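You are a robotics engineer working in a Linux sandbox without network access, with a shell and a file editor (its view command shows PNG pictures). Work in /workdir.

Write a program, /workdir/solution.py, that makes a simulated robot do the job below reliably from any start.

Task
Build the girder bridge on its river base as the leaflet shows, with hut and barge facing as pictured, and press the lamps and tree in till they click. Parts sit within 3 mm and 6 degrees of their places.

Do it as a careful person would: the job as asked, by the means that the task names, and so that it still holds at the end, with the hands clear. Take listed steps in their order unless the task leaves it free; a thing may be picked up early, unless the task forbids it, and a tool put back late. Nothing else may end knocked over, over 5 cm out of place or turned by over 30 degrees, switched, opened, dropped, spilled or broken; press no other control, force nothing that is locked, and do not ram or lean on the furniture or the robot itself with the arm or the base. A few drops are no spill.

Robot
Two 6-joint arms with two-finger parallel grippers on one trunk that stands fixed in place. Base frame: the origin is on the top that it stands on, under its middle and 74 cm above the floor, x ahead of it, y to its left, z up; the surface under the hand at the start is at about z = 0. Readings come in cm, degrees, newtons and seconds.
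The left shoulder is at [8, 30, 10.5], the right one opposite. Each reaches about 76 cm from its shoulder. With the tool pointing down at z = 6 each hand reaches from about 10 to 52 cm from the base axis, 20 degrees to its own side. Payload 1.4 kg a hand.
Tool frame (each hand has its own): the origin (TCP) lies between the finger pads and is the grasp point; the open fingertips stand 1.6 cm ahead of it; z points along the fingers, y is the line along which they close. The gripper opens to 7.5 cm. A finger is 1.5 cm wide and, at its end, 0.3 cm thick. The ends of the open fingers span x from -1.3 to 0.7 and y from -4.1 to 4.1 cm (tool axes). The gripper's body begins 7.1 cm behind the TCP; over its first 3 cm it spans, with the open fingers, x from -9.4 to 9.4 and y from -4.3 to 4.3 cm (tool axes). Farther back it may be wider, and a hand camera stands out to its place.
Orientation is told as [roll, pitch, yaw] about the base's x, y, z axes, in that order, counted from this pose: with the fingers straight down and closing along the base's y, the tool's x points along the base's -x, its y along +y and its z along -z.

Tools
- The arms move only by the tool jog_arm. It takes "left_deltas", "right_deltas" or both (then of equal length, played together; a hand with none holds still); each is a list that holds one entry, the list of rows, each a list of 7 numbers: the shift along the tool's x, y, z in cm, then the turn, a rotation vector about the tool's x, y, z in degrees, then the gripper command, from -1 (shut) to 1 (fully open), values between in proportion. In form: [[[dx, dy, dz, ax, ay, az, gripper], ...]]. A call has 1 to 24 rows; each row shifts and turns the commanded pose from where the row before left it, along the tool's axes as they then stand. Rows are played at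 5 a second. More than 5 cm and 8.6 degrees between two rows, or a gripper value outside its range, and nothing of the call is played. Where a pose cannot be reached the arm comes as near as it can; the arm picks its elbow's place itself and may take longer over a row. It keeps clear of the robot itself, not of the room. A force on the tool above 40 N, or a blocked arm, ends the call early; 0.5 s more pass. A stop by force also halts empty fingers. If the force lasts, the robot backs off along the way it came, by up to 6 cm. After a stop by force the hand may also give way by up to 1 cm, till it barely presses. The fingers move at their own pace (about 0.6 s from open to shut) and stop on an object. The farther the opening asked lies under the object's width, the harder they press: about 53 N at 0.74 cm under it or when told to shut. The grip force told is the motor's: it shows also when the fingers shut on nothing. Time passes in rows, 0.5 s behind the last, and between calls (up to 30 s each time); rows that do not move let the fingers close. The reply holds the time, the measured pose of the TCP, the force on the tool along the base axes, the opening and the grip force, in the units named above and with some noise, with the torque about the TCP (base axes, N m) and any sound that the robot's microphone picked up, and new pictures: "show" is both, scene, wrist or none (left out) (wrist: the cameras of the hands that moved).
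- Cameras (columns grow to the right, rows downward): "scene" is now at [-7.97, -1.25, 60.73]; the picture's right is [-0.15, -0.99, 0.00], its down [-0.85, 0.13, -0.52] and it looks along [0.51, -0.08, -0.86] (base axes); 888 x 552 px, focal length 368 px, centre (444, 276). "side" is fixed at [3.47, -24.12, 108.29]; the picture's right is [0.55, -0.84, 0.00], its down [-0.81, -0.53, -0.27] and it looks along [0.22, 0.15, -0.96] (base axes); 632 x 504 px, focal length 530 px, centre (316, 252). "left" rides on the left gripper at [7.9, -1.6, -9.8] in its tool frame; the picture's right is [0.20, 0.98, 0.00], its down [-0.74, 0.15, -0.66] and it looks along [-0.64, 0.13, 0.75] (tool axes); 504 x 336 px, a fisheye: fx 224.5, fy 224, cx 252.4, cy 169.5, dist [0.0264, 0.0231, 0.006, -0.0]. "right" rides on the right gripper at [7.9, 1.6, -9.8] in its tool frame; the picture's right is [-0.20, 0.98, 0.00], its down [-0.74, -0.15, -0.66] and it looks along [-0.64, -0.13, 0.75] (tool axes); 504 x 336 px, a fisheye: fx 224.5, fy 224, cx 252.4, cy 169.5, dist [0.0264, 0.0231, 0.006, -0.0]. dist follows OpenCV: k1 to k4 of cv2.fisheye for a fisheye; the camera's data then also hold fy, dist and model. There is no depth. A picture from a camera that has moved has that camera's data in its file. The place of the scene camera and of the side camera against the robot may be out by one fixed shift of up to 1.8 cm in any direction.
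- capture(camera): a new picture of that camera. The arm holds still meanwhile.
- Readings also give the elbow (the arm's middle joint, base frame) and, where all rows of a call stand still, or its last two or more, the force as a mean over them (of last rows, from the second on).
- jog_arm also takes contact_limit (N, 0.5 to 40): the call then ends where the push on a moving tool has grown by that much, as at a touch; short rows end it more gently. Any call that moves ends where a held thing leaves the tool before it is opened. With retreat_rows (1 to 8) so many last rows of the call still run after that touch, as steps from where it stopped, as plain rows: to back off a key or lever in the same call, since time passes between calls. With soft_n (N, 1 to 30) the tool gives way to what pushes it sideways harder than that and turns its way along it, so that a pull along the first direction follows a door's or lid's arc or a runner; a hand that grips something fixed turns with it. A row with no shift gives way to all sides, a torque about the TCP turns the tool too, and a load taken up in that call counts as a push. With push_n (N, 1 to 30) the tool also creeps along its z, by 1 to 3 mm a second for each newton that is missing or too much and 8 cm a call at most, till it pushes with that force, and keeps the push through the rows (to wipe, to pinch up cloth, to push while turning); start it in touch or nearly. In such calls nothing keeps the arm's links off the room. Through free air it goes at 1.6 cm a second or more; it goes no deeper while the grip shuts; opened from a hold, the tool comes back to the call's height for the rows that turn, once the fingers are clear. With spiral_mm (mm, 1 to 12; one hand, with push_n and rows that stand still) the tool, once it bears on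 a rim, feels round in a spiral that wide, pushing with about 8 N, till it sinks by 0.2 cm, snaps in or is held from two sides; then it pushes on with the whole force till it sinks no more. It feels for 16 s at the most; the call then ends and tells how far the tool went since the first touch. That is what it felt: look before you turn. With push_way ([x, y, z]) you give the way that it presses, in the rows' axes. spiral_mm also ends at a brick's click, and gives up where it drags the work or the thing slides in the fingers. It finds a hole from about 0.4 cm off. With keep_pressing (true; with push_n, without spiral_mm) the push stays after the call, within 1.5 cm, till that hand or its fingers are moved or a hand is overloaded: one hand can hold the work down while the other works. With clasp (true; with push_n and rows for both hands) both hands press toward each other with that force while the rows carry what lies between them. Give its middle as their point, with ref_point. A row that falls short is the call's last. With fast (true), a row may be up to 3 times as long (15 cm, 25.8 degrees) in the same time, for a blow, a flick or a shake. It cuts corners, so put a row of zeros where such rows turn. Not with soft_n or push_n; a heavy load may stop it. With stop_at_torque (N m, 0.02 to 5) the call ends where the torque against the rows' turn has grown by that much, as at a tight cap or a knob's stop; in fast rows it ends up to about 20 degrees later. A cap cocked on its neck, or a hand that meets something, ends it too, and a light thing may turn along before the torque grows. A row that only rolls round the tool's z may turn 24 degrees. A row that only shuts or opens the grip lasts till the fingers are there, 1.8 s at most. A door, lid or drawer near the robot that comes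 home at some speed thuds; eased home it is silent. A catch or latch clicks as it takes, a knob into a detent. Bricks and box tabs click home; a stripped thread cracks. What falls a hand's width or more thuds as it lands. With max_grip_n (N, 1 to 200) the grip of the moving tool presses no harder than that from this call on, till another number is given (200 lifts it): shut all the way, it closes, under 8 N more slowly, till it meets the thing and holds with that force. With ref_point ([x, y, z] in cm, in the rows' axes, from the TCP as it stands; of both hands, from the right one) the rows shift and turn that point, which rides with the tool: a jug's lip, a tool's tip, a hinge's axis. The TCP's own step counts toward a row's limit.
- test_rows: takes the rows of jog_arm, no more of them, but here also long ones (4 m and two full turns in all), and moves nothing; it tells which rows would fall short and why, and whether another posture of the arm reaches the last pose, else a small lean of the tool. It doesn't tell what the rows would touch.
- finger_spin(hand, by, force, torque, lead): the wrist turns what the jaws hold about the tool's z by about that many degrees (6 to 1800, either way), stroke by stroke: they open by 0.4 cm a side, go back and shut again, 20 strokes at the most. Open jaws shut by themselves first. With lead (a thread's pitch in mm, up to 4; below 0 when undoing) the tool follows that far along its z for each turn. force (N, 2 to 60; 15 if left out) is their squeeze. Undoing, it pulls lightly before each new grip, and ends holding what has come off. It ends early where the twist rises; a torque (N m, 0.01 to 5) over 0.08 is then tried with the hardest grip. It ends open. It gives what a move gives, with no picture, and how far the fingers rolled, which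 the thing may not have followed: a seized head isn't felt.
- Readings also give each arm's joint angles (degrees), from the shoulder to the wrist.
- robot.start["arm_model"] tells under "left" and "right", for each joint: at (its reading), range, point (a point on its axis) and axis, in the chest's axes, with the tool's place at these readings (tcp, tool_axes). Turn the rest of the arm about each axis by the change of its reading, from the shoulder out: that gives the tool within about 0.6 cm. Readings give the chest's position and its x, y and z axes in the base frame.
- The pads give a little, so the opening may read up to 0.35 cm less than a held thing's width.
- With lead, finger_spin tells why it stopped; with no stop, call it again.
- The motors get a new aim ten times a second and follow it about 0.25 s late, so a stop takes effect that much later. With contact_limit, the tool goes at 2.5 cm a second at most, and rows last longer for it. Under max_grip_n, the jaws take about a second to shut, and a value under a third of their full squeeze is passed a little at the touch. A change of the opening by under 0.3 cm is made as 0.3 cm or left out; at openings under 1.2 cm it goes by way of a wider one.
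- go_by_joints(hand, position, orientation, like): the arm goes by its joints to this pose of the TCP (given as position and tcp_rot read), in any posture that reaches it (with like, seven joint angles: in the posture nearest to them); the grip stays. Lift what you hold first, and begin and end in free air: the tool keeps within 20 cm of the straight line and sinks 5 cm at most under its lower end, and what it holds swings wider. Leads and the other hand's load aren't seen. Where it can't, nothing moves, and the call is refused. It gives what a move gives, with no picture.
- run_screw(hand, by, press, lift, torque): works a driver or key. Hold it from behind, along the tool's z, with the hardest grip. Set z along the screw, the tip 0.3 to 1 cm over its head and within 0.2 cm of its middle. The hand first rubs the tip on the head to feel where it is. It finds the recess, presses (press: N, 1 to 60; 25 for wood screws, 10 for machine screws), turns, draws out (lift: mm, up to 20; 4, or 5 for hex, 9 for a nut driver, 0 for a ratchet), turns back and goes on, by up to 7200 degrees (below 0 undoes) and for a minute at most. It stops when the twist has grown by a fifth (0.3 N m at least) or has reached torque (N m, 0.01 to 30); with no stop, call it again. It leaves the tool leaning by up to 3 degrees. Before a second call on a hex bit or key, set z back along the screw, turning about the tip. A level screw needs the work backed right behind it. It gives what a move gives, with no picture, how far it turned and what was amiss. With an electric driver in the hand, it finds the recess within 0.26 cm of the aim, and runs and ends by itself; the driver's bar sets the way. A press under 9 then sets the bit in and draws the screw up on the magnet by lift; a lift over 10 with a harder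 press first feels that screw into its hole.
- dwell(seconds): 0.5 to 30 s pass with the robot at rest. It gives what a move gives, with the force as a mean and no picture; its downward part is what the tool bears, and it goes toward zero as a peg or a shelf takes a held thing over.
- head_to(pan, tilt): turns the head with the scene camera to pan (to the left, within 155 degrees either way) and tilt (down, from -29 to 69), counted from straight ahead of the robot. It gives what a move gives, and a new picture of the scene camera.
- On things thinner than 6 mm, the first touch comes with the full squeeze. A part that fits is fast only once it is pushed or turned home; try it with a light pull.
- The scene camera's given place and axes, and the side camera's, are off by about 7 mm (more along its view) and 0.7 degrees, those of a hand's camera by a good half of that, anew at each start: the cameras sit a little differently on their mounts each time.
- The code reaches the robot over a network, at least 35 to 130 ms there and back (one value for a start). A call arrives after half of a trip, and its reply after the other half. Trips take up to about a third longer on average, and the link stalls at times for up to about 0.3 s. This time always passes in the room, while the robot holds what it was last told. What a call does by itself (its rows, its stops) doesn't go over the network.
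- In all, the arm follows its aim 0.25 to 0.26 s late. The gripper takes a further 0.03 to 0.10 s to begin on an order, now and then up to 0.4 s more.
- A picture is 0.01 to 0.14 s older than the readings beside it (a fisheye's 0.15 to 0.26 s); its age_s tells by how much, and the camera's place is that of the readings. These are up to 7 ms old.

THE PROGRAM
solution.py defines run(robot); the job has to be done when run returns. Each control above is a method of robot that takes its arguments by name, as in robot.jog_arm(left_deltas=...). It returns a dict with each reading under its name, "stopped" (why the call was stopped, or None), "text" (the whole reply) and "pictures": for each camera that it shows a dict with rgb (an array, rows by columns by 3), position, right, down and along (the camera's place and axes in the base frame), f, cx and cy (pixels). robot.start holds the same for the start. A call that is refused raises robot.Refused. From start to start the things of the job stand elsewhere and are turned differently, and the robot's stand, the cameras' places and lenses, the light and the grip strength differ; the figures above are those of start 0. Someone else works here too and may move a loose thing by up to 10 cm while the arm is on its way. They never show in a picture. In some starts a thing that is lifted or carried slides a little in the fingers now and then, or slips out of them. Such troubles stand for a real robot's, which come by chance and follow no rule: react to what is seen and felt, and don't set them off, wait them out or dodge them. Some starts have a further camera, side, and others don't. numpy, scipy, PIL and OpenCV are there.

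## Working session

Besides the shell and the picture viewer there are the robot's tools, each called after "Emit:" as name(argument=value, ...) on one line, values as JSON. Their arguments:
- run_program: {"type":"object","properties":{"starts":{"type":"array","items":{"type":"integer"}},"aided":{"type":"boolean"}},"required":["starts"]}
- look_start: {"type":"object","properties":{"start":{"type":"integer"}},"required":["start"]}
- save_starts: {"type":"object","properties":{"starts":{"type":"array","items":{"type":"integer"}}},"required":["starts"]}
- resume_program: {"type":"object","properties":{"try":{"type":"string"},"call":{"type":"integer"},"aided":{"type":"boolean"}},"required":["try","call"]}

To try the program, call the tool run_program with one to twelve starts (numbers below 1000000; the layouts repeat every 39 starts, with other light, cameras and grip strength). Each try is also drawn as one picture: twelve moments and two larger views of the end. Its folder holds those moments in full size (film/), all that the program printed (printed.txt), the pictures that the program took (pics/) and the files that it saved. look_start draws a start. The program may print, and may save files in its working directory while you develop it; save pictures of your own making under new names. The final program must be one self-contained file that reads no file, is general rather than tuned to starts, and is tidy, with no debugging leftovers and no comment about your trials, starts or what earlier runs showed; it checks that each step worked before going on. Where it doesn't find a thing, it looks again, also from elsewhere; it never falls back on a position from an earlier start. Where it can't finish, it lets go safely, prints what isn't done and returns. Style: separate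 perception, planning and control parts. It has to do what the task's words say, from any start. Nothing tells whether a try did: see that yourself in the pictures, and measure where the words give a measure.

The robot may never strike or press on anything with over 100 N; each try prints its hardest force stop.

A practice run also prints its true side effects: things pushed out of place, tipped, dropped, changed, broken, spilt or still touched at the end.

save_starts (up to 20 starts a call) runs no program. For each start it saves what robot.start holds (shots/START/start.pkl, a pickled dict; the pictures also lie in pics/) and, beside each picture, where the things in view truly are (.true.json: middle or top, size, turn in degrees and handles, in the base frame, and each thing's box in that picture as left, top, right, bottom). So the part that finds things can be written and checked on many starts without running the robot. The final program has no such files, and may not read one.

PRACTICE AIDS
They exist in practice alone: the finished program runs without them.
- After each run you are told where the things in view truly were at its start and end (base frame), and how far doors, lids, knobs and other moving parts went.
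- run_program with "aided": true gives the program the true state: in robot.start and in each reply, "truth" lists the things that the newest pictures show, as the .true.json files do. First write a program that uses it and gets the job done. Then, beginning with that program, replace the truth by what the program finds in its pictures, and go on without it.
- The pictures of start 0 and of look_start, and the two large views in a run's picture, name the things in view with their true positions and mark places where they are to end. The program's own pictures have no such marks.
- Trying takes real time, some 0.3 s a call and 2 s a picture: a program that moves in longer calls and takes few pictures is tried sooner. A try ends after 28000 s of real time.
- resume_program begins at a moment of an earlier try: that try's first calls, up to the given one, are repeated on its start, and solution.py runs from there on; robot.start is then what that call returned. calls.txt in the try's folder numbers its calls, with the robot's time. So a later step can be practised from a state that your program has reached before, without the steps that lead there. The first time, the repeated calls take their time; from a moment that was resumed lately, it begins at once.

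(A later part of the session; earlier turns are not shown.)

View /workdir/v/a.png

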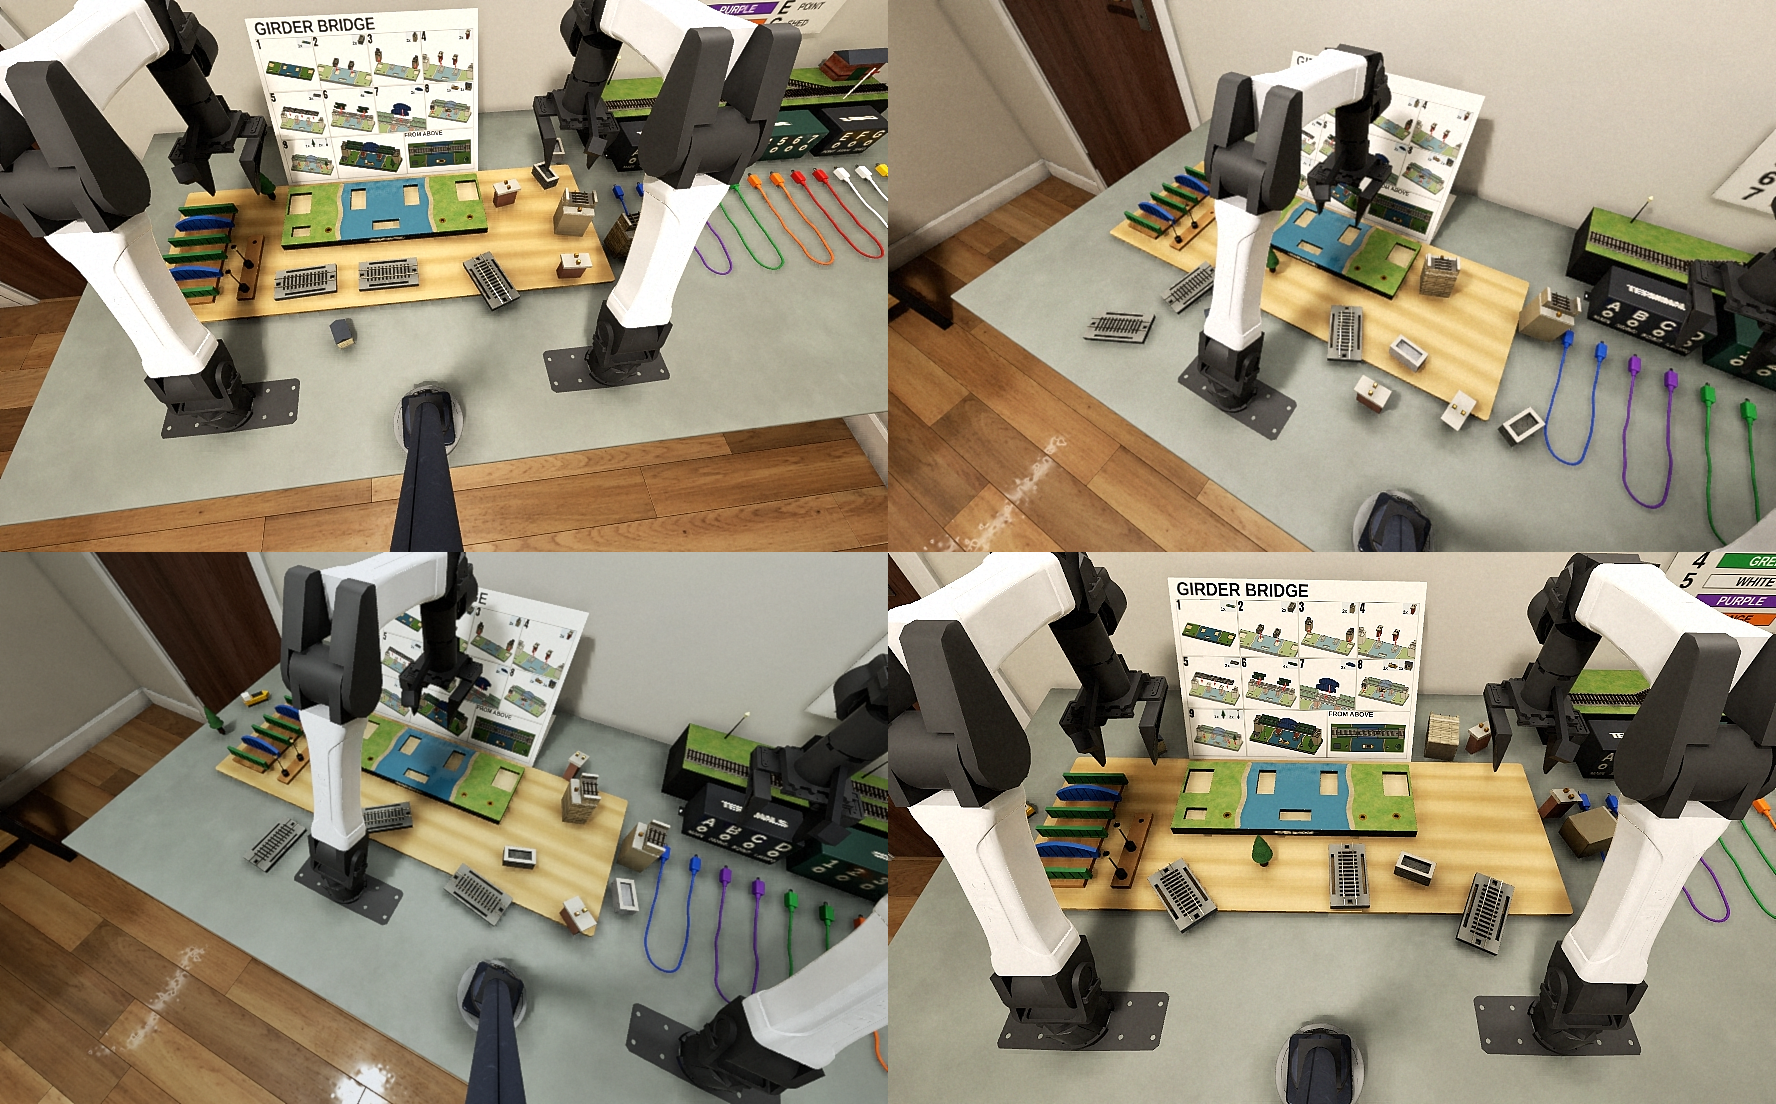

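```bash
cd /workdir; cat > solution.py <<'E'
import numpy as np, pickle, time
from scipy.spatial.transform import Rotation as Rot
R0=np.diag([-1.,1,-1])
def pose(r,h):
    return np.array(r[h+'_position']), Rot.from_euler('xyz',r[h+'_tcp_rot'],degrees=True).as_matrix()@R0
def run(robot):
    print([m for m in dir(robot) if not m.startswith('_')])
    print(robot.start.get('truth'))
    log=[]
    def j(rows,**k):
        t=time.time()
        r=robot.jog_arm(right_deltas=[rows],**k)
        print(rows[0],len(rows),'->',r['time_s'],r['right_position'],r['right_tcp_rot'],r['right_ft_force'],r['right_joint angles'],r['stopped'],round(time.time()-t,2))
        return r
    r=j([[0,0,0,0,0,0,1]])
    print(r['text']); print({k:v for k,v in r.items() if k not in('text','truth')})
    for i in range(3): j([[0,0,0,0,0,0,1]])
    for ax in range(3):
        for s in (1,-1):
            for i in range(8):
                row=[0,0,0,0,0,0,1]; row[ax]=-0.1*s
                j([row])
    j([[0,0,-2,0,0,0,1]])
    j([[0,2,0,0,0,0,1]]*10)
    t=time.time();r=robot.capture(camera='right');print(time.time()-t,r['text'],r.get('truth'))
    r=robot.test_rows(right_deltas=[[[0,0,-20,0,0,0,1]]]);print(r['text'],r.keys())
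    j([[2,1,0,0,0,0,1]]*8)
    t=time.time();r=robot.capture(camera='right');print(time.time()-t,r['text'],r.get('truth'))
    t=time.time();r=robot.head_to(pan=50,tilt=65);print(time.time()-t,r['text'],r.get('truth'))
    t=time.time();r=robot.go_by_joints(hand='right',position=[25,-10,12],orientation=[0,0,60]);print(time.time()-t,r['text'])
    t=time.time()
    a=np.random.rand(1000,1000); 
    for i in range(10): a@a
    print('cpu',time.time()-t)
    import os; print(os.cpu_count())
E
```

```text
(no output)
```

Emit:
run_program(starts=[0], aided=true)

```text
start 0: the program ran to its end; ended at 52 s after 60 calls; force stops 0; side effects: none; picture: runs/003_start0/film.png
truly, at the start (base frame, cm): stone abutment middle [47.6, -32.6, 5.3], turned 50.0 degrees; pier footing middle [34.0, -34.6, 2.2], turned -43.0 degrees; brick pier middle [51.4, -43.9, 3.8], turned 148.0 degrees; stone abutment middle [17.7, -46.6, 4.8], turned 140.0 degrees; pier footing middle [30.4, -42.9, 2.2], turned -171.0 degrees; brick pier middle [9.3, -21.1, 3.3], turned -78.0 degrees; track deck middle [11.9, 10.5, 0.7], turned 97.0 degrees; straight girder middle [25.7, 30.2, 2.5], turned -90.0 degrees; straight girder middle [37.1, 30.2, 2.5], turned -90.0 degrees; track deck middle [27.1, -3.7, 1.6], turned -109.0 degrees; bowed girder middle [29.5, 30.2, 3.1], turned -90.0 degrees; bowed girder middle [40.9, 30.2, 3.1], turned -90.0 degrees; track deck middle [19.8, -23.1, 1.4], turned -178.0 degrees; straight girder middle [33.3, 30.2, 2.5], turned -90.0 degrees; straight girder middle [44.7, 30.2, 2.5], turned -90.0 degrees; lineside hut middle [57.8, 32.2, 2.1], turned -62.0 degrees
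truly, at the end (base frame, cm): stone abutment middle [47.6, -32.6, 5.3], turned 50.0 degrees; pier footing middle [34.0, -34.6, 2.2], turned -43.0 degrees; brick pier middle [51.4, -43.9, 3.8], turned 148.0 degrees; stone abutment middle [17.7, -46.6, 4.8], turned 140.0 degrees; pier footing middle [30.4, -42.9, 2.2], turned -171.0 degrees; brick pier middle [9.4, -20.9, 3.3], turned -77.0 degrees; track deck middle [11.9, 10.5, 0.7], turned 97.0 degrees; straight girder middle [25.7, 30.2, 2.5], turned -90.0 degrees; straight girder middle [37.1, 30.2, 2.5], turned -90.0 degrees; track deck middle [27.1, -3.7, 1.6], turned -109.0 degrees; bowed girder middle [29.5, 30.2, 3.1], turned -90.0 degrees; bowed girder middle [40.9, 30.2, 3.1], turned -90.0 degrees; track deck middle [19.8, -23.1, 1.4], turned -178.0 degrees; straight girder middle [33.3, 30.2, 2.5], turned -90.0 degrees; straight girder middle [44.7, 30.2, 2.5], turned -90.0 degrees; lineside hut middle [57.8, 32.2, 2.1], turned -62.0 degrees
0, 'tilt': 10, 'foot_top_z': [0.0, 9.6]}, {'name': 'pier footing', 'centre': [30.4, -42.9, 2.2], 'size': [3.0, 5.6, 2.6], 'yaw': -171.0, 'tilt': 0, 'foot_top_z': [0.9, 3.5]}, {'name': 'brick pier', 'centre': [9.4, -20.9, 3.3], 'size': [2.8, 5.0, 5.8], 'yaw': -77.0, 'tilt': 5, 'foot_top_z': [0.3, 6.3]}, {'name': 'track deck', 'centre': [11.9, 10.5, 0.7], 'size': [10.9, 5.8, 1.3], 'yaw': 97.0, 'tilt': 0, 'foot_top_z': [0.0, 1.3]}, {'name': 'straight girder', 'centre': [25.7, 30.2, 2.5], 'size': [10.4, 0.7, 3.0], 'yaw': -90.0, 'tilt': 0, 'foot_top_z': [1.0, 4.0]}, {'name': 'straight girder', 'centre': [37.1, 30.2, 2.5], 'size': [10.4, 0.7, 3.0], 'yaw': -90.0, 'tilt': 0, 'foot_top_z': [1.0, 4.0]}, {'name': 'track deck', 'centre': [27.1, -3.7, 1.6], 'size': [10.9, 5.8, 1.3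], 'yaw': -109.0, 'tilt': 0, 'foot_top_z': [0.9, 2.2]}, {'name': 'bowed girder', 'centre': [29.5, 30.2, 3.1], 'size': [10.4, 0.7, 4.2], 'yaw': -90.0, 'tilt': 0, 'foot_top_z': [1.0, 5.2]}, {'name': 'bowed girder', 'centre': [40.9, 30.2, 3.1], 'size': [10.4, 0.7, 4.2], 'yaw': -90.0, 'tilt': 0, 'foot_top_z': [1.0, 5.2]}, {'name': 'track deck', 'centre': [19.8, -23.1, 1.4], 'size': [10.9, 5.8, 1.3], 'yaw': -178.0, 'tilt': 8, 'foot_top_z': [0.0, 2.8]}, {'name': 'straight girder', 'centre': [33.3, 30.2, 2.5], 'size': [10.4, 0.7, 3.0], 'yaw': -90.0, 'tilt': 0, 'foot_top_z': [1.0, 4.0]}, {'name': 'straight girder', 'centre': [44.7, 30.2, 2.5], 'size': [10.4, 0.7, 3.0], 'yaw': -90.0, 'tilt': 0, 'foot_top_z': [1.0, 4.0]}, {'name': 'lineside hut', 'centre': [57.8, 32.2, 2.1], 'size': [3.7, 2.7, 4.2], 'yaw': -62.0, 'tilt': 0, 'foot_top_z': [0.0, 4.2]}, {'name': 'coal barge', 'centre': [18.2, 25.3, 1.5], 'size': [6.5, 2.2, 3.0], 'yaw': 94.0, 'tilt': 0, 'foot_top_z': [0.0, 3.0]}]
1.299440860748291 time_s: 52.1
left_position: [39.9, 29.75, 11.94]
left_tcp_rot: [-0.2, -0.3, 0.1]
left_ft_force: [1.1, 0.5, 0.5]
left_moment: [-0.02, 0.02, -0.02]
left_finger_gap: 7.49
left_gripper_force: 0.1
left_joint angles: [0.3, 24.6, 0.0, 75.8, 79.3, 89.8, 0.4]
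left_elbow: [19.01, 29.89, 34.51]
right_position: [25.01, -10.04, 12.07]
right_tcp_rot: [0.0, -0.1, 59.6]
right_ft_force: [0.8, 0.5, 0.7]
right_moment: [-0.01, 0.03, -0.04]
right_finger_gap: 7.49
right_gripper_force: 0.1
right_joint angles: [48.2, 10.1, 0.0, 94.6, 75.3, 90.0, -11.5]
right_elbow: [10.4, -25.11, 36.5]
chest position: [-0.02, 0.01, 10.5]
chest axes: [[1.0, 0.0, 0.0], [0.0, 1.0, 0.0], [0.0, 0.0, 1.0]]
head pan, tilt: [50.1, 64.9]
cpu 0.4159367084503174
2
```

```bash
cd /workdir; ls -R runs | head -60; cut -c1-1500 runs/003_start0/printed.txt | grep -v '^left_\|^chest' | head -150; head -5 runs/003_start0/calls.txt; df -h . /tmp
```

```text
runs:
003_start0

runs/003_start0:
calls.txt
film
film.png
pics
printed.txt
solution.py

runs/003_start0/film:
00_0s.png
01_5s.png
02_10s.png
03_15s.png
04_20s.png
05_25s.png
06_30s.png
07_35s.png
08_40s.png
09_46s.png
10_51s.png
11_52s.png

runs/003_start0/pics:
000_left.json
000_left.png
000_right.json
000_right.png
000_scene.json
000_scene.png
000_side.json
000_side.png
064_right.json
064_right.png
067_right.json
067_right.png
068_scene.json
068_scene.png
['Refused', 'start']
[{'name': 'stone abutment', 'centre': [47.6, -32.6, 5.3], 'size': [4.4, 5.6, 8.7], 'yaw': 50.0, 'tilt': 0, 'foot_top_z': [0.9, 9.6]}, {'name': 'pier footing', 'centre': [34.0, -34.6, 2.2], 'size': [3.0, 5.6, 2.6], 'yaw': -43.0, 'tilt': 0, 'foot_top_z': [0.9, 3.5]}, {'name': 'brick pier', 'centre': [51.4, -43.9, 3.8], 'size': [2.8, 5.0, 5.8], 'yaw': 148.0, 'tilt': 0, 'foot_top_z': [0.9, 6.7]}, {'name': 'stone abutment', 'centre': [17.7, -46.6, 4.8], 'size': [4.4, 5.6, 8.7], 'yaw': 140.0, 'tilt': 10, 'foot_top_z': [0.0, 9.6]}, {'name': 'pier footing', 'centre': [30.4, -42.9, 2.2], 'size': [3.0, 5.6, 2.6], 'yaw': -171.0, 'tilt': 0, 'foot_top_z': [0.9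, 3.5]}, {'name': 'brick pier', 'centre': [9.3, -21.1, 3.3], 'size': [2.8, 5.0, 5.8], 'yaw': -78.0, 'tilt': 2, 'foot_top_z': [0.3, 6.2]}, {'name': 'track deck', 'centre': [11.9, 10.5, 0.7], 'size': [10.9, 5.8, 1.3], 'yaw': 97.0, 'tilt': 0, 'foot_top_z': [0.0, 1.3]}, {'name': 'straight girder', 'centre': [25.7, 30.2, 2.5], 'size': [10.4, 0.7, 3.0], 'yaw': -90.0, 'tilt': 0, 'foot_top_z': [1.0, 4.0]}, {'name': 'straight girder', 'centre': [37.1, 30.2, 2.5], 'size': [10.4, 0.7, 3.0], 'yaw': -90.0, 'tilt': 0, 'foot_top_z': [1.0, 4.0]}, {'name': 'track deck', 'centre': [27.1, -3.7, 1.6], 'size': [10.9, 5.8, 1.3], 'yaw': -109.0, 'tilt': 0, 'foot_top_z': [0.9, 2.2]}, {'name': 'bowed girder', 'centre': [29.5, 30.2, 3.1], 'size': [10.4, 0.7, 4.2], 'yaw': -90.0, 'tilt': 0, 'foot_top_z': [1.0, 5.2]}, {'name': 'bowed girder', 'centre': [40.9, 30.
[0, 0, 0, 0, 0, 0, 1] 1 -> 0.8 [39.86, -29.75, 13.08] [0.2, -0.2, -0.1] [-0.7, 0.4, 0.7] [0.3, 24.8, 0.0, 72.8, 82.1, 89.8, 0.4] None 0.97
time_s: 0.8
right_position: [39.86, -29.75, 13.08]
right_tcp_rot: [0.2, -0.2, -0.1]
right_ft_force: [-0.7, 0.4, 0.7]
right_mean force: [-0.38, 0.11, -0.29]
right_moment: [-0.01, -0.01, 0.0]
right_finger_gap: 7.49
right_gripper_force: 0.1
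right_joint angles: [0.3, 24.8, 0.0, 72.8, 82.1, 89.8, 0.4]
right_elbow: [19.08, -29.89, 34.48]
right joints allow a turn about the tool's z of: [120.0, -120.0]
head pan, tilt: [-8.9, 58.9]
{'stopped': None, 'time_s': 0.8, 'left_position': [39.9, 29.74, 11.94], 'left_tcp_rot': [-0.2, -0.4, 0.1], 'left_ft_force': [0.4, -0.4, 0.5], 'left_mean force': [-0.06, -0.11, -0.12], 'left_moment': [-0.01, 0.03, -0.01], 'left_finger_gap': 7.49, 'left_gripper_force': 0.0, 'left_joint angles': [0.3, 24.6, 0.0, 75.8, 79.3, 89.8, 0.4], 'left_elbow': [19.01, 29.89, 34.51], 'right_position': [39.86, -29.75, 13.08], 'right_tcp_rot': [0.2, -0.2, -0.1], 'right_ft_force': [-0.7, 0.4, 0.7], 'right_mean force': [-0.38, 0.11, -0.29], 'right_moment': [-0.01, -0.01, 0.0], 'right_finger_gap': 7.49, 'right_gripper_force': 0.1, 'right_joint angles': [0.3, 24.8, 0.0, 72.8, 82.1, 89.8, 0.4], 'right_elbow': [19.08, -29.89, 34.48], "right joints allow a turn about the tool's z of": [120.0, -120.0], 'chest position': [-0.02, 0.01, 10.5], 'chest axes': [[1.0, 0.0, 0.0], [0.0, 1.0, 0.0], [0.0, 0.0, 1.0]], 'head pan, tilt': [-8.9, 58.9], 'pictures': {}}
[0, 0, 0, 0, 0, 0, 1] 1 -> 1.7 [39.86, -29.75, 13.08] [0.2, -0.2, -0.1] [-0.2, 0.3, -0.1] [0.3, 24.8, 0.0, 72.8, 82.1, 89.8, 0.4] None 0.85
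[0, 0, 0, 0, 0, 0, 1] 1 -> 2.5 [39.86, -29.75, 13.08] [0.2, -0.2, -0.1] [0.0, -0.5, -0.1] [0.3, 24.8, 0.0, 72.8, 82.1, 89.8, 0.4] None 0.87
[0, 0, 0, 0, 0, 0, 1] 1 -> 3.3 [39.86, -29.75, 13.08] [0.2, -0.2, -0.1] [-0.6, 1.1, 0.1] [0.3, 24.8, 0.0, 72.8, 82.1, 89.8, 0.4] None 0.71
[-0.1, 0, 0, 0, 0, 0, 1] 1 -> 4.2 [39.97, -29.75, 13.1] [0.2, -0.3, -0.1] [-2.7, 0.4, -2.1] [0.3, 25.0, 0.0, 72.5, 82.1, 89.8, 0.4] None 0.87
[-0.1, 0, 0, 0, 0, 0, 1] 1 -> 5.0 [40.1, -29.72, 13.11] [0.2, -0.3, -0.1] [-2.1, 0.6, -1.5] [0.3, 25.3, 0.0, 72.1, 82.3, 89.8, 0.4] None 0.92
[-0.1, 0, 0, 0, 0, 0, 1] 1 -> 5.9 [40.24, -29.66, 13.12] [0.2, -0.4, 0.0] [-3.1, 0.6, -1.8] [0.4, 25.6, 0.0, 71.6, 82.4, 89.8, 0.4] None 1.69
[-0.1, 0, 0, 0, 0, 0, 1] 1 -> 6.7 [40.39, -29.69, 13.14] [0.2, -0.4, 0.0] [-2.8, -0.6, -0.5] [0.4, 26.0, 0.0, 71.0, 82.6, 89.8, 0.4] None 0.92
[-0.1, 0, 0, 0, 0, 0, 1] 1 -> 7.5 [40.42, -29.74, 13.17] [0.2, -0.4, -0.1] [-3.0, 0.0, -1.5] [0.3, 26.0, 0.0, 70.9, 82.7, 89.8, 0.4] None 0.88
[-0.1, 0, 0, 0, 0, 0, 1] 1 -> 8.4 [40.53, -29.74, 13.12] [0.2, -0.4, -0.1] [-3.4, -0.8, -1.2] [0.3, 26.4, 0.0, 70.5, 82.7, 89.8, 0.4] None 1.01
[-0.1, 0, 0, 0, 0, 0, 1] 1 -> 9.2 [40.53, -29.74, 13.12] [0.2, -0.4, -0.1] [-2.3, -0.5, -1.7] [0.3, 26.4, 0.0, 70.5, 82.7, 89.8, 0.4] None 0.98
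[-0.1, 0, 0, 0, 0, 0, 1] 1 -> 10.1 [40.63, -29.73, 13.03] [0.2, -0.3, -0.1] [-2.8, 0.1, -1.4] [0.3, 26.7, 0.0, 70.3, 82.7, 89.8, 0.4] None 0.9
[0.1, 0, 0, 0, 0, 0, 1] 1 -> 10.9 [40.57, -29.69, 12.98] [0.2, -0.2, -0.1] [2.0, -0.5, 0.4] [0.3, 26.6, 0.0, 70.5, 82.7, 89.8, 0.4] None 1.6
[0.1, 0, 0, 0, 0, 0, 1] 1 -> 11.7 [40.5, -29.68, 13.01] [0.2, -0.2, 0.0] [1.8, 0.6, 0.9] [0.4, 26.5, 0.0, 70.5, 82.7, 89.8, 0.4] None 0.88
[0.1, 0, 0, 0, 0, 0, 1] 1 -> 12.6 [40.44, -29.74, 13.0] [0.2, -0.1, -0.1] [3.6, -1.1, 2.0] [0.3, 26.3, 0.0, 70.9, 82.6, 89.8, 0.4] None 0.87
[0.1, 0, 0, 0, 0, 0, 1] 1 -> 13.4 [40.28, -29.72, 12.97] [0.2, -0.1, -0.1] [2.6, 0.2, 2.1] [0.3, 26.0, 0.0, 71.4, 82.5, 89.8, 0.4] None 0.87
[0.1, 0, 0, 0, 0, 0, 1] 1 -> 14.2 [40.2, -29.77, 12.98] [0.2, -0.1, -0.1] [4.7, 0.4, 1.0] [0.2, 25.8, 0.0, 71.8, 82.4, 89.8, 0.4] None 0.96
[0.1, 0, 0, 0, 0, 0, 1] 1 -> 15.1 [40.06, -29.69, 13.01] [0.2, -0.1, 0.0] [4.8, -0.5, 0.4] [0.4, 25.5, 0.0, 72.1, 82.3, 89.8, 0.4] None 0.87
[0.1, 0, 0, 0, 0, 0, 1] 1 -> 15.9 [39.93, -29.68, 12.94] [0.2, 0.0, 0.0] [2.3, -0.4, 1.0] [0.4, 25.2, 0.0, 72.7, 82.1, 89.8, 0.4] None 1.61
[0.1, 0, 0, 0, 0, 0, 1] 1 -> 16.8 [39.8, -29.65, 13.05] [0.2, -0.1, 0.0] [3.5, 0.0, 1.4] [0.4, 24.8, 0.0, 73.0, 82.1, 89.8, 0.4] None 0.84
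[0, -0.1, 0, 0, 0, 0, 1] 1 -> 17.6 [39.81, -29.75, 13.05] [0.2, -0.1, -0.1] [1.3, -0.3, 0.3] [0.3, 24.8, 0.0, 73.0, 82.1, 89.8, 0.4] None 0.75
[0, -0.1, 0, 0, 0, 0, 1] 1 -> 18.5 [39.85, -29.8, 13.04] [0.2, -0.1, -0.2] [-0.6, 0.1, -1.3] [0.2, 24.9, 0.0, 72.9, 82.1, 89.8, 0.3] None 0.84
[0, -0.1, 0, 0, 0, 0, 1] 1 -> 19.3 [39.84, -30.0, 13.05] [0.2, -0.1, -0.2] [-0.5, 0.3, -0.4] [-0.1, 24.8, 0.0, 73.0, 82.0, 89.8, 0.1] None 0.78
[0, -0.1, 0, 0, 0, 0, 1] 1 -> 20.1 [39.81, -30.07, 13.02] [0.2, -0.1, -0.2] [2.3, -0.7, 0.6] [-0.2, 24.8, 0.0, 73.1, 82.0, 89.8, 0.0] None 0.77
[0, -0.1, 0, 0, 0, 0, 1] 1 -> 21.0 [39.86, -30.2, 13.04] [0.2, -0.2, -0.3] [-5.0, 0.5, -1.3] [-0.4, 24.8, 0.0, 73.0, 82.0, 89.8, -0.2] None 1.43
[0, -0.1, 0, 0, 0, 0, 1] 1 -> 21.8 [39.9, -30.29, 13.06] [0.2, -0.2, -0.3] [-2.0, 0.4, -1.6] [-0.5, 24.9, 0.0, 72.9, 82.0, 89.8, -0.3] None 0.81
[0, -0.1, 0, 0, 0, 0, 1] 1 -> 22.7 [39.86, -30.4, 13.08] [0.2, -0.3, -0.3] [0.5, 0.4, -0.5] [-0.7, 24.8, 0.0, 72.9, 82.0, 89.8, -0.5] None 0.85
[0, -0.1, 0, 0, 0, 0, 1] 1 -> 23.5 [39.9, -30.47, 13.05] [0.2, -0.3, -0.3] [-0.4, 0.8, -0.4] [-0.8, 24.8, 0.0, 72.9, 82.0, 89.8, -0.6] None 0.93
[0, 0.1, 0, 0, 0, 0, 1] 1 -> 24.3 [39.9, -30.4, 13.07] [0.2, -0.3, -0.1] [-2.1, -0.1, -1.7] [-0.7, 24.9, 0.0, 72.8, 82.0, 89.8, -0.5] None 0.84
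[0, 0.1, 0, 0, 0, 0, 1] 1 -> 25.2 [39.92, -30.33, 13.08] [0.2, -0.4, -0.1] [-2.2, -0.3, -1.3] [-0.6, 24.9, 0.0, 72.7, 82.1, 89.8, -0.5] None 0.86
[0, 0.1, 0, 0, 0, 0, 1] 1 -> 26.0 [39.92, -30.25, 13.12] [0.2, -0.4, 0.0] [0.9, 0.5, 0.0] [-0.5, 24.8, 0.0, 72.8, 82.0, 89.8, -0.4] None 1.5
[0, 0.1, 0, 0, 0, 0, 1] 1 -> 26.9 [39.9, -30.21, 13.11] [0.2, -0.3, 0.0] [1.9, 0.6, 0.5] [-0.4, 24.8, 0.0, 72.8, 82.0, 89.8, -0.4] None 0.76
[0, 0.1, 0, 0, 0, 0, 1] 1 -> 27.7 [39.86, -30.14, 13.06] [0.2, -0.2, 0.0] [3.0, -0.1, 0.2] [-0.3, 24.8, 0.0, 72.9, 82.0, 89.8, -0.3] None 0.86
[0, 0.1, 0, 0, 0, 0, 1] 1 -> 28.5 [39.87, -30.04, 13.02] [0.2, -0.2, 0.0] [-1.4, 0.4, -0.4] [-0.1, 24.9, 0.0, 72.9, 82.0, 89.8, -0.1] None 0.78
[0, 0.1, 0, 0, 0, 0, 1] 1 -> 29.4 [39.85, -29.94, 13.03] [0.2, -0.2, 0.0] [0.0, 0.1, -0.6] [0.0, 24.8, 0.0, 72.9, 82.0, 89.8, 0.0] None 0.76
[0, 0.1, 0, 0, 0, 0, 1] 1 -> 30.2 [39.76, -29.83, 13.01] [0.2, -0.1, 0.0] [2.6, 0.4, 2.2] [0.2, 24.7, 0.0, 73.2, 82.0, 89.8, 0.2] None 0.83
[0, 0, -0.1, 0, 0, 0, 1] 1 -> 31.1 [39.77, -29.75, 13.02] [0.2, -0.1, 0.0] [0.4, -0.5, -0.6] [0.3, 24.7, 0.0, 73.2, 82.0, 89.8, 0.3] None 1.34
[0, 0, -0.1, 0, 0, 0, 1] 1 -> 31.9 [39.79, -29.77, 13.14] [0.2, -0.2, 0.0] [0.3, -0.2, -0.3] [0.3, 24.7, 0.0, 72.9, 82.2, 89.8, 0.2] None 0.67
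[0, 0, -0.1, 0, 0, 0, 1] 1 -> 32.7 [39.86, -29.69, 13.32] [0.2, -0.3, 0.0] [-1.1, -0.4, -0.9] [0.4, 24.7, 0.0, 72.4, 82.5, 89.8, 0.3] None 0.71
[0, 0, -0.1, 0, 0, 0, 1] 1 -> 33.6 [39.83, -29.77, 13.53] [0.2, -0.3, -0.1] [-2.6, -0.7, -1.1] [0.2, 24.8, 0.0, 71.9, 83.0, 89.8, 0.3] None 0.84
[0, 0, -0.1, 0, 0, 0, 1] 1 -> 34.4 [39.87, -29.75, 13.61] [0.2, -0.3, -0.1] [-1.9, -0.2, -0.8] [0.2, 24.9, 0.0, 71.5, 83.3, 89.8, 0.3] None 0.82
[0, 0, -0.1, 0, 0, 0, 1] 1 -> 35.2 [39.89, -29.79, 13.74] [0.2, -0.4, -0.1] [-2.0, 0.3, -1.5] [0.2, 25.0, 0.0, 71.1, 83.6, 89.8, 0.3] None 0.8
[0, 0, -0.1, 0, 0, 0, 1] 1 -> 36.1 [39.92, -29.75, 13.87] [0.2, -0.4, -0.1] [-2.7, -0.4, -1.3] [0.3, 25.1, 0.0, 70.7, 83.9, 89.8, 0.3] None 1.36
[0, 0, -0.1, 0, 0, 0, 1] 1 -> 36.9 [39.85, -29.73, 13.91] [0.2, -0.3, 0.0] [-1.3, -0.1, -0.6] [0.3, 25.0, 0.0, 70.6, 84.1, 89.8, 0.3] None 0.71
[0, 0, 0.1, 0, 0, 0, 1] 1 -> 37.8 [39.84, -29.82, 13.83] [0.2, -0.2, -0.1] [0.5, 1.2, 1.1] [0.2, 25.0, 0.0, 70.8, 83.9, 89.8, 0.3] None 0.73
[0, 0, 0.1, 0, 0, 0, 1] 1 -> 38.6 [39.84, -29.75, 13.69] [0.2, -0.2, -0.1] [2.0, 0.2, 1.3] [0.2, 25.0, 0.0, 71.2, 83.7, 89.8, 0.3] None 0.7
[0, 0, 0.1, 0, 0, 0, 1] 1 -> 39.4 [39.79, -29.76, 13.57] [0.2, -0.1, -0.1] [5.5, 0.0, 1.6] [0.3, 24.9, 0.0, 71.6, 83.4, 89.8, 0.3] None 0.84
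[0, 0, 0.1, 0, 0, 0, 1] 1 -> 40.3 [39.72, -29.75, 13.4] [0.2, 0.0, -0.1] [2.6, 0.5, 0.9] [0.3, 24.8, 0.0, 72.2, 83.0, 89.8, 0.3] None 0.89
[0, 0, 0.1, 0, 0, 0, 1] 1 -> 41.1 [39.75, -29.76, 13.38] [0.2, 0.0, -0.1] [0.0, 0.0, -0.1] [0.2, 24.8, 0.0, 72.2, 82.9, 89.8, 0.3] None 1.53
[0, 0, 0.1, 0, 0, 0, 1] 1 -> 42.0 [39.73, -29.75, 13.28] [0.2, -0.1, -0.1] [3.2, -0.2, 1.3] [0.3, 24.7, 0.0, 72.7, 82.6, 89.8, 0.3] None 0.84
[0, 0, 0.1, 0, 0, 0, 1] 1 -> 42.8 [39.76, -29.78, 13.18] [0.2, -0.1, -0.1] [4.8, -0.5, 1.1] [0.2, 24.7, 0.0, 72.9, 82.3, 89.8, 0.3] None 0.82
[0, 0, 0.1, 0, 0, 0, 1] 1 -> 43.6 [39.74, -29.76, 13.05] [0.2, -0.1, -0.1] [2.7, -0.8, 1.4] [0.2, 24.7, 0.0, 73.2, 82.1, 89.8, 0.3] None 0.67
[0, 0, -2, 0, 0, 0, 1] 1 -> 44.5 [39.8, -29.81, 14.98] [0.2, -0.3, -0.1] [-4.1, -1.3, -2.7] [0.2, 25.3, 0.0, 67.9, 86.6, 89.8, 0.3] None 0.82
[0, 2, 0, 0, 0, 0, 1] 10 -> 46.3 [39.98, -18.86, 14.79] [0.5, -0.8, 0.1] [4.4, 2.5, 2.0] [16.1, 29.3, 0.0, 62.2, 87.6, 89.8, 16.0] None 1.79
1.8932113647460938 taken [{'name': 'stone abutment', 'centre': [47.6, -32.6, 5.3], 'size': [4.4, 5.6, 8.7], 'yaw': 50.0, 'tilt': 0, 'foot_top_z': [0.9, 9.6]}, {'name': 'pier footing', 'centre': [34.0, -34.6, 2.2], 'size': [3.0, 5.6, 2.6], 'yaw': -43.0, 'tilt': 0, 'foot_top_z': [0.9, 3.5]}, {'name': 'brick pier', 'centre': [51.4, -43.9, 3.8], 'size': [2.8, 5.0, 5.8], 'yaw': 148.0, 'tilt': 0, 'foot_top_z': [0.9, 6.7]}, {'name': 'stone abutment', 'centre': [17.7, -46.6, 4.8], 'size': [4.4, 5.6, 8.7], 'yaw': 140.0, 'tilt': 10, 'foot_top_z': [0.0, 9.6]}, {'name': 'pier footing', 'centre': [30.4, -42.9, 2.2], 'size': [3.0, 5.6, 2.6], 'yaw': -171.0, 'tilt': 0, 'foot_top_z': [0.9, 3.5]}, {'name': 'brick pier', 'centre': [9.4, -20.9, 3.3], 'size': [2.8, 5.0, 5.8], 'yaw': -77.0, 'tilt': 5, 'foot_top_z': [0.3, 6.3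]}, {'name': 'track deck', 'centre': [11.9, 10.5, 0.7], 'size': [10.9, 5.8, 1.3], 'yaw': 97.0, 'tilt': 0, 'foot_top_z': [0.0, 1.3]}, {'name': 'straight girder', 'centre': [25.7, 30.2, 2.5], 'size': [10.4, 0.7, 3.0], 'yaw': -90.0, 'tilt': 0, 'foot_top_z': [1.0, 4.0]}, {'name': 'straight girder', 'centre': [37.1, 30.2, 2.5], 'size': [10.4, 0.7, 3.0], 'yaw': -90.0, 'tilt': 0, 'foot_top_z': [1.0, 4.0]}, {'name': 'track deck', 'centre': [27.1, -3.7, 1.6], 'size': [10.9, 5.8, 1.3], 'yaw': -109.0, 'tilt': 0, 'foot_top_z': [0.9, 2.2]}, {'name': 'bowed girder', 'centre': [29.5, 30.2, 3.1], 'size': [10.4, 0.7, 4.2], 'yaw': -90.0, 'tilt': 0, 'foot_top_z': [1.0, 5.2]}, {'name': 'bowed gird
right hand would fall short: row 1 (row 1: joint 4 at its end (1 is at the shoulder); short by 20.0 cm and 0.0 degrees; no clear posture reaches the last pose from here) dict_keys(['stopped', 'text', 'right hand would fall short', 'truth', 'pictures'])
[2, 1, 0, 0, 0, 0, 1] 8 -> 48.9 [23.77, -10.77, 15.04] [0.3, -0.3, 0.2] [3.6, 2.4, 1.2] [40.9, 4.4, 0.0, 94.3, 80.9, 90.0, 40.8] None 2.44
1.4172966480255127 taken [{'name': 'stone abutment', 'centre': [47.6, -32.6, 5.3], 'size': [4.4, 5.6, 8.7], 'yaw': 50.0, 'tilt': 0, 'foot_top_z': [0.9, 9.6]}, {'name': 'pier footing', 'centre': [34.0, -34.6, 2.2], 'size': [3.0, 5.6, 2.6], 'yaw': -43.0, 'tilt': 0, 'foot_top_z': [0.9, 3.5]}, {'name': 'brick pier', 'centre': [51.4, -43.9, 3.8], 'size': [2.8, 5.0, 5.8], 'yaw': 148.0, 'tilt': 0, 'foot_top_z': [0.9, 6.7]}, {'name': 'stone abutment', 'centre': [17.7, -46.6, 4.8], 'size': [4.4, 5.6, 8.7], 'yaw': 140.0, 'tilt': 10, 'foot_top_z': [0.0, 9.6]}, {'name': 'pier footing', 'centre': [30.4, -42.9, 2.2], 'size': [3.0, 5.6, 2.6], 'yaw': -171.0, 'tilt': 0, 'foot_top_z': [0.9, 3.5]}, {'name': 'brick pier', 'centre':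 [9.4, -20.9, 3.3], 'size': [2.8, 5.0, 5.8], 'yaw': -77.0, 'tilt': 5, 'foot_top_z': [0.3, 6.3]}, {'name': 'track deck', 'centre': [11.9, 10.5, 0.7], 'size': [10.9, 5.8, 1.3], 'yaw': 97.0, 'tilt': 0, 'foot_top_z': [0.0, 1.3]}, {'name': 'straight girder', 'centre': [25.7, 30.2, 2.5], 'size': [10.4, 0.7, 3.0], 'yaw': -90.0, 'tilt': 0, 'foot_top_z': [1.0, 4.0]}, {'name': 'straight girder', 'centre': [37.1, 30.2, 2.5], 'size': [10.4, 0.7, 3.0], 'yaw': -90.0, 'tilt': 0, 'foot_top_z': [1.0, 4.0]}, {'name': 'track deck', 'centre': [27.1, -3.7, 1.6], 'size': [10.9, 5.8, 1.3], 'yaw': -109.0, 'tilt': 0, 'foot_top_z': [0.9, 2.2]}, {'name': 'bowed girder', 'centre': [29.5, 30.2, 3.1], 'size': [10.4, 0.7, 4.2], 'yaw': -90.0, 'tilt': 0, 'foot_top_z': [1.0, 5.2]}, {'name': 'bowed gird
3.5187392234802246 time_s: 50.9
right_position: [23.74, -10.8, 15.02]
right_tcp_rot: [0.3, -0.2, 0.1]
right_ft_force: [2.5, 1.1, 0.2]
right_moment: [0.04, 0.05, 0.0]
right_finger_gap: 7.49
right_gripper_force: 0.0
right_joint angles: [40.9, 4.4, 0.0, 94.3, 80.9, 89.9, 40.8]
right_elbow: [8.99, -27.39, 36.8]
head pan, tilt: [50.1, 64.9] [{'name': 'pier footing', 'centre': [34.0, -34.6, 2.2], 'size': [3.0, 5.6, 2.6], 'yaw': -43.0, 'tilt': 0, 'foot_top_z': [0.9, 3.5]}, {'name': 'brick pier', 'centre': [51.4, -43.9, 3.8], 'size': [2.8, 5.0, 5.8], 'yaw': 148.0, 'tilt': 0, 'foot_top_z': [0.9, 6.7]}, {'name': 'stone abutment', 'centre': [17.7, -46.6, 4.8], 'size': [4.4, 5.6, 8.7], 'yaw': 140.0, 'tilt': 10, 'foot_top_z': [0.0, 9.6]}, {'name': 'pier footing', 'centre': [30.4, -42.9, 2.2], 'size': [3.0, 5.6, 2.6], 'yaw': -171.0, 'tilt': 0, 'foot_top_z': [0.9, 3.5]}, {'name': 'brick pier', 'centre': [9.4, -20.9, 3.3], 'size': [2.8, 5.0, 5.8], 'yaw': -77.0, 'tilt': 5, 'foot_top_z': [0.3, 6.3]}, {'name': 'track deck',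 'centre': [11.9, 10.5, 0.7], 'size': [10.9, 5.8, 1.3], 'yaw': 97.0, 'tilt': 0, 'foot_top_z': [0.0, 1.3]}, {'name': 'straight girder', 'centre': [25.7, 30.2, 2.5], 'size': [10.4, 0.7, 3.0], 'yaw': -90.0, 'tilt': 0, 'foot_top_z': [1.0, 4.0]}, {'name': 'straight girder', 'centre': [37.1, 30.2, 2.5], 'size': [10.4, 0.7, 3.0], 'yaw': -90.0, 'tilt': 0, 'foot_top_z': [1.0, 4.0]}, {'name': 'track deck', 'centre': [27.1, -3.7, 1.6], 'size': [10.9, 5.8, 1.3], 'yaw': -109.0, 'tilt': 0, 'foot_top_z': [0.9, 2.2]}, {'name': 'bowed girder', 'centre': [29.5, 30.2, 3.1], 'size': [10.4, 0.7, 4.2], 'yaw': -90.0, 'tilt': 0, 'foot_top_z': [1.0, 5.2]}, {'name': 'bowed girder', 'centre': [40.9, 30.2, 3.1], 'size': [10.4, 0.7, 4.2], 'yaw': -90.0, 'tilt': 0, 'foot_top_z': [1.0, 5.2]}, {'name': 'track d
1.299440860748291 time_s: 52.1
right_position: [25.01, -10.04, 12.07]
right_tcp_rot: [0.0, -0.1, 59.6]
right_ft_force: [0.8, 0.5, 0.7]
right_moment: [-0.01, 0.03, -0.04]
right_finger_gap: 7.49
right_gripper_force: 0.1
right_joint angles: [48.2, 10.1, 0.0, 94.6, 75.3, 90.0, -11.5]
right_elbow: [10.4, -25.11, 36.5]
head pan, tilt: [50.1, 64.9]
cpu 0.4159367084503174
2
1 0.8 s jog_arm
2 1.7 s jog_arm
3 2.5 s jog_arm
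4 3.3 s jog_arm
5 4.2 s jog_arm
Filesystem      Size  Used Avail Use% Mounted on
/dev/vda        252G  1.6G   80G   2% /
/dev/vda        252G  1.6G   80G   2% /
```

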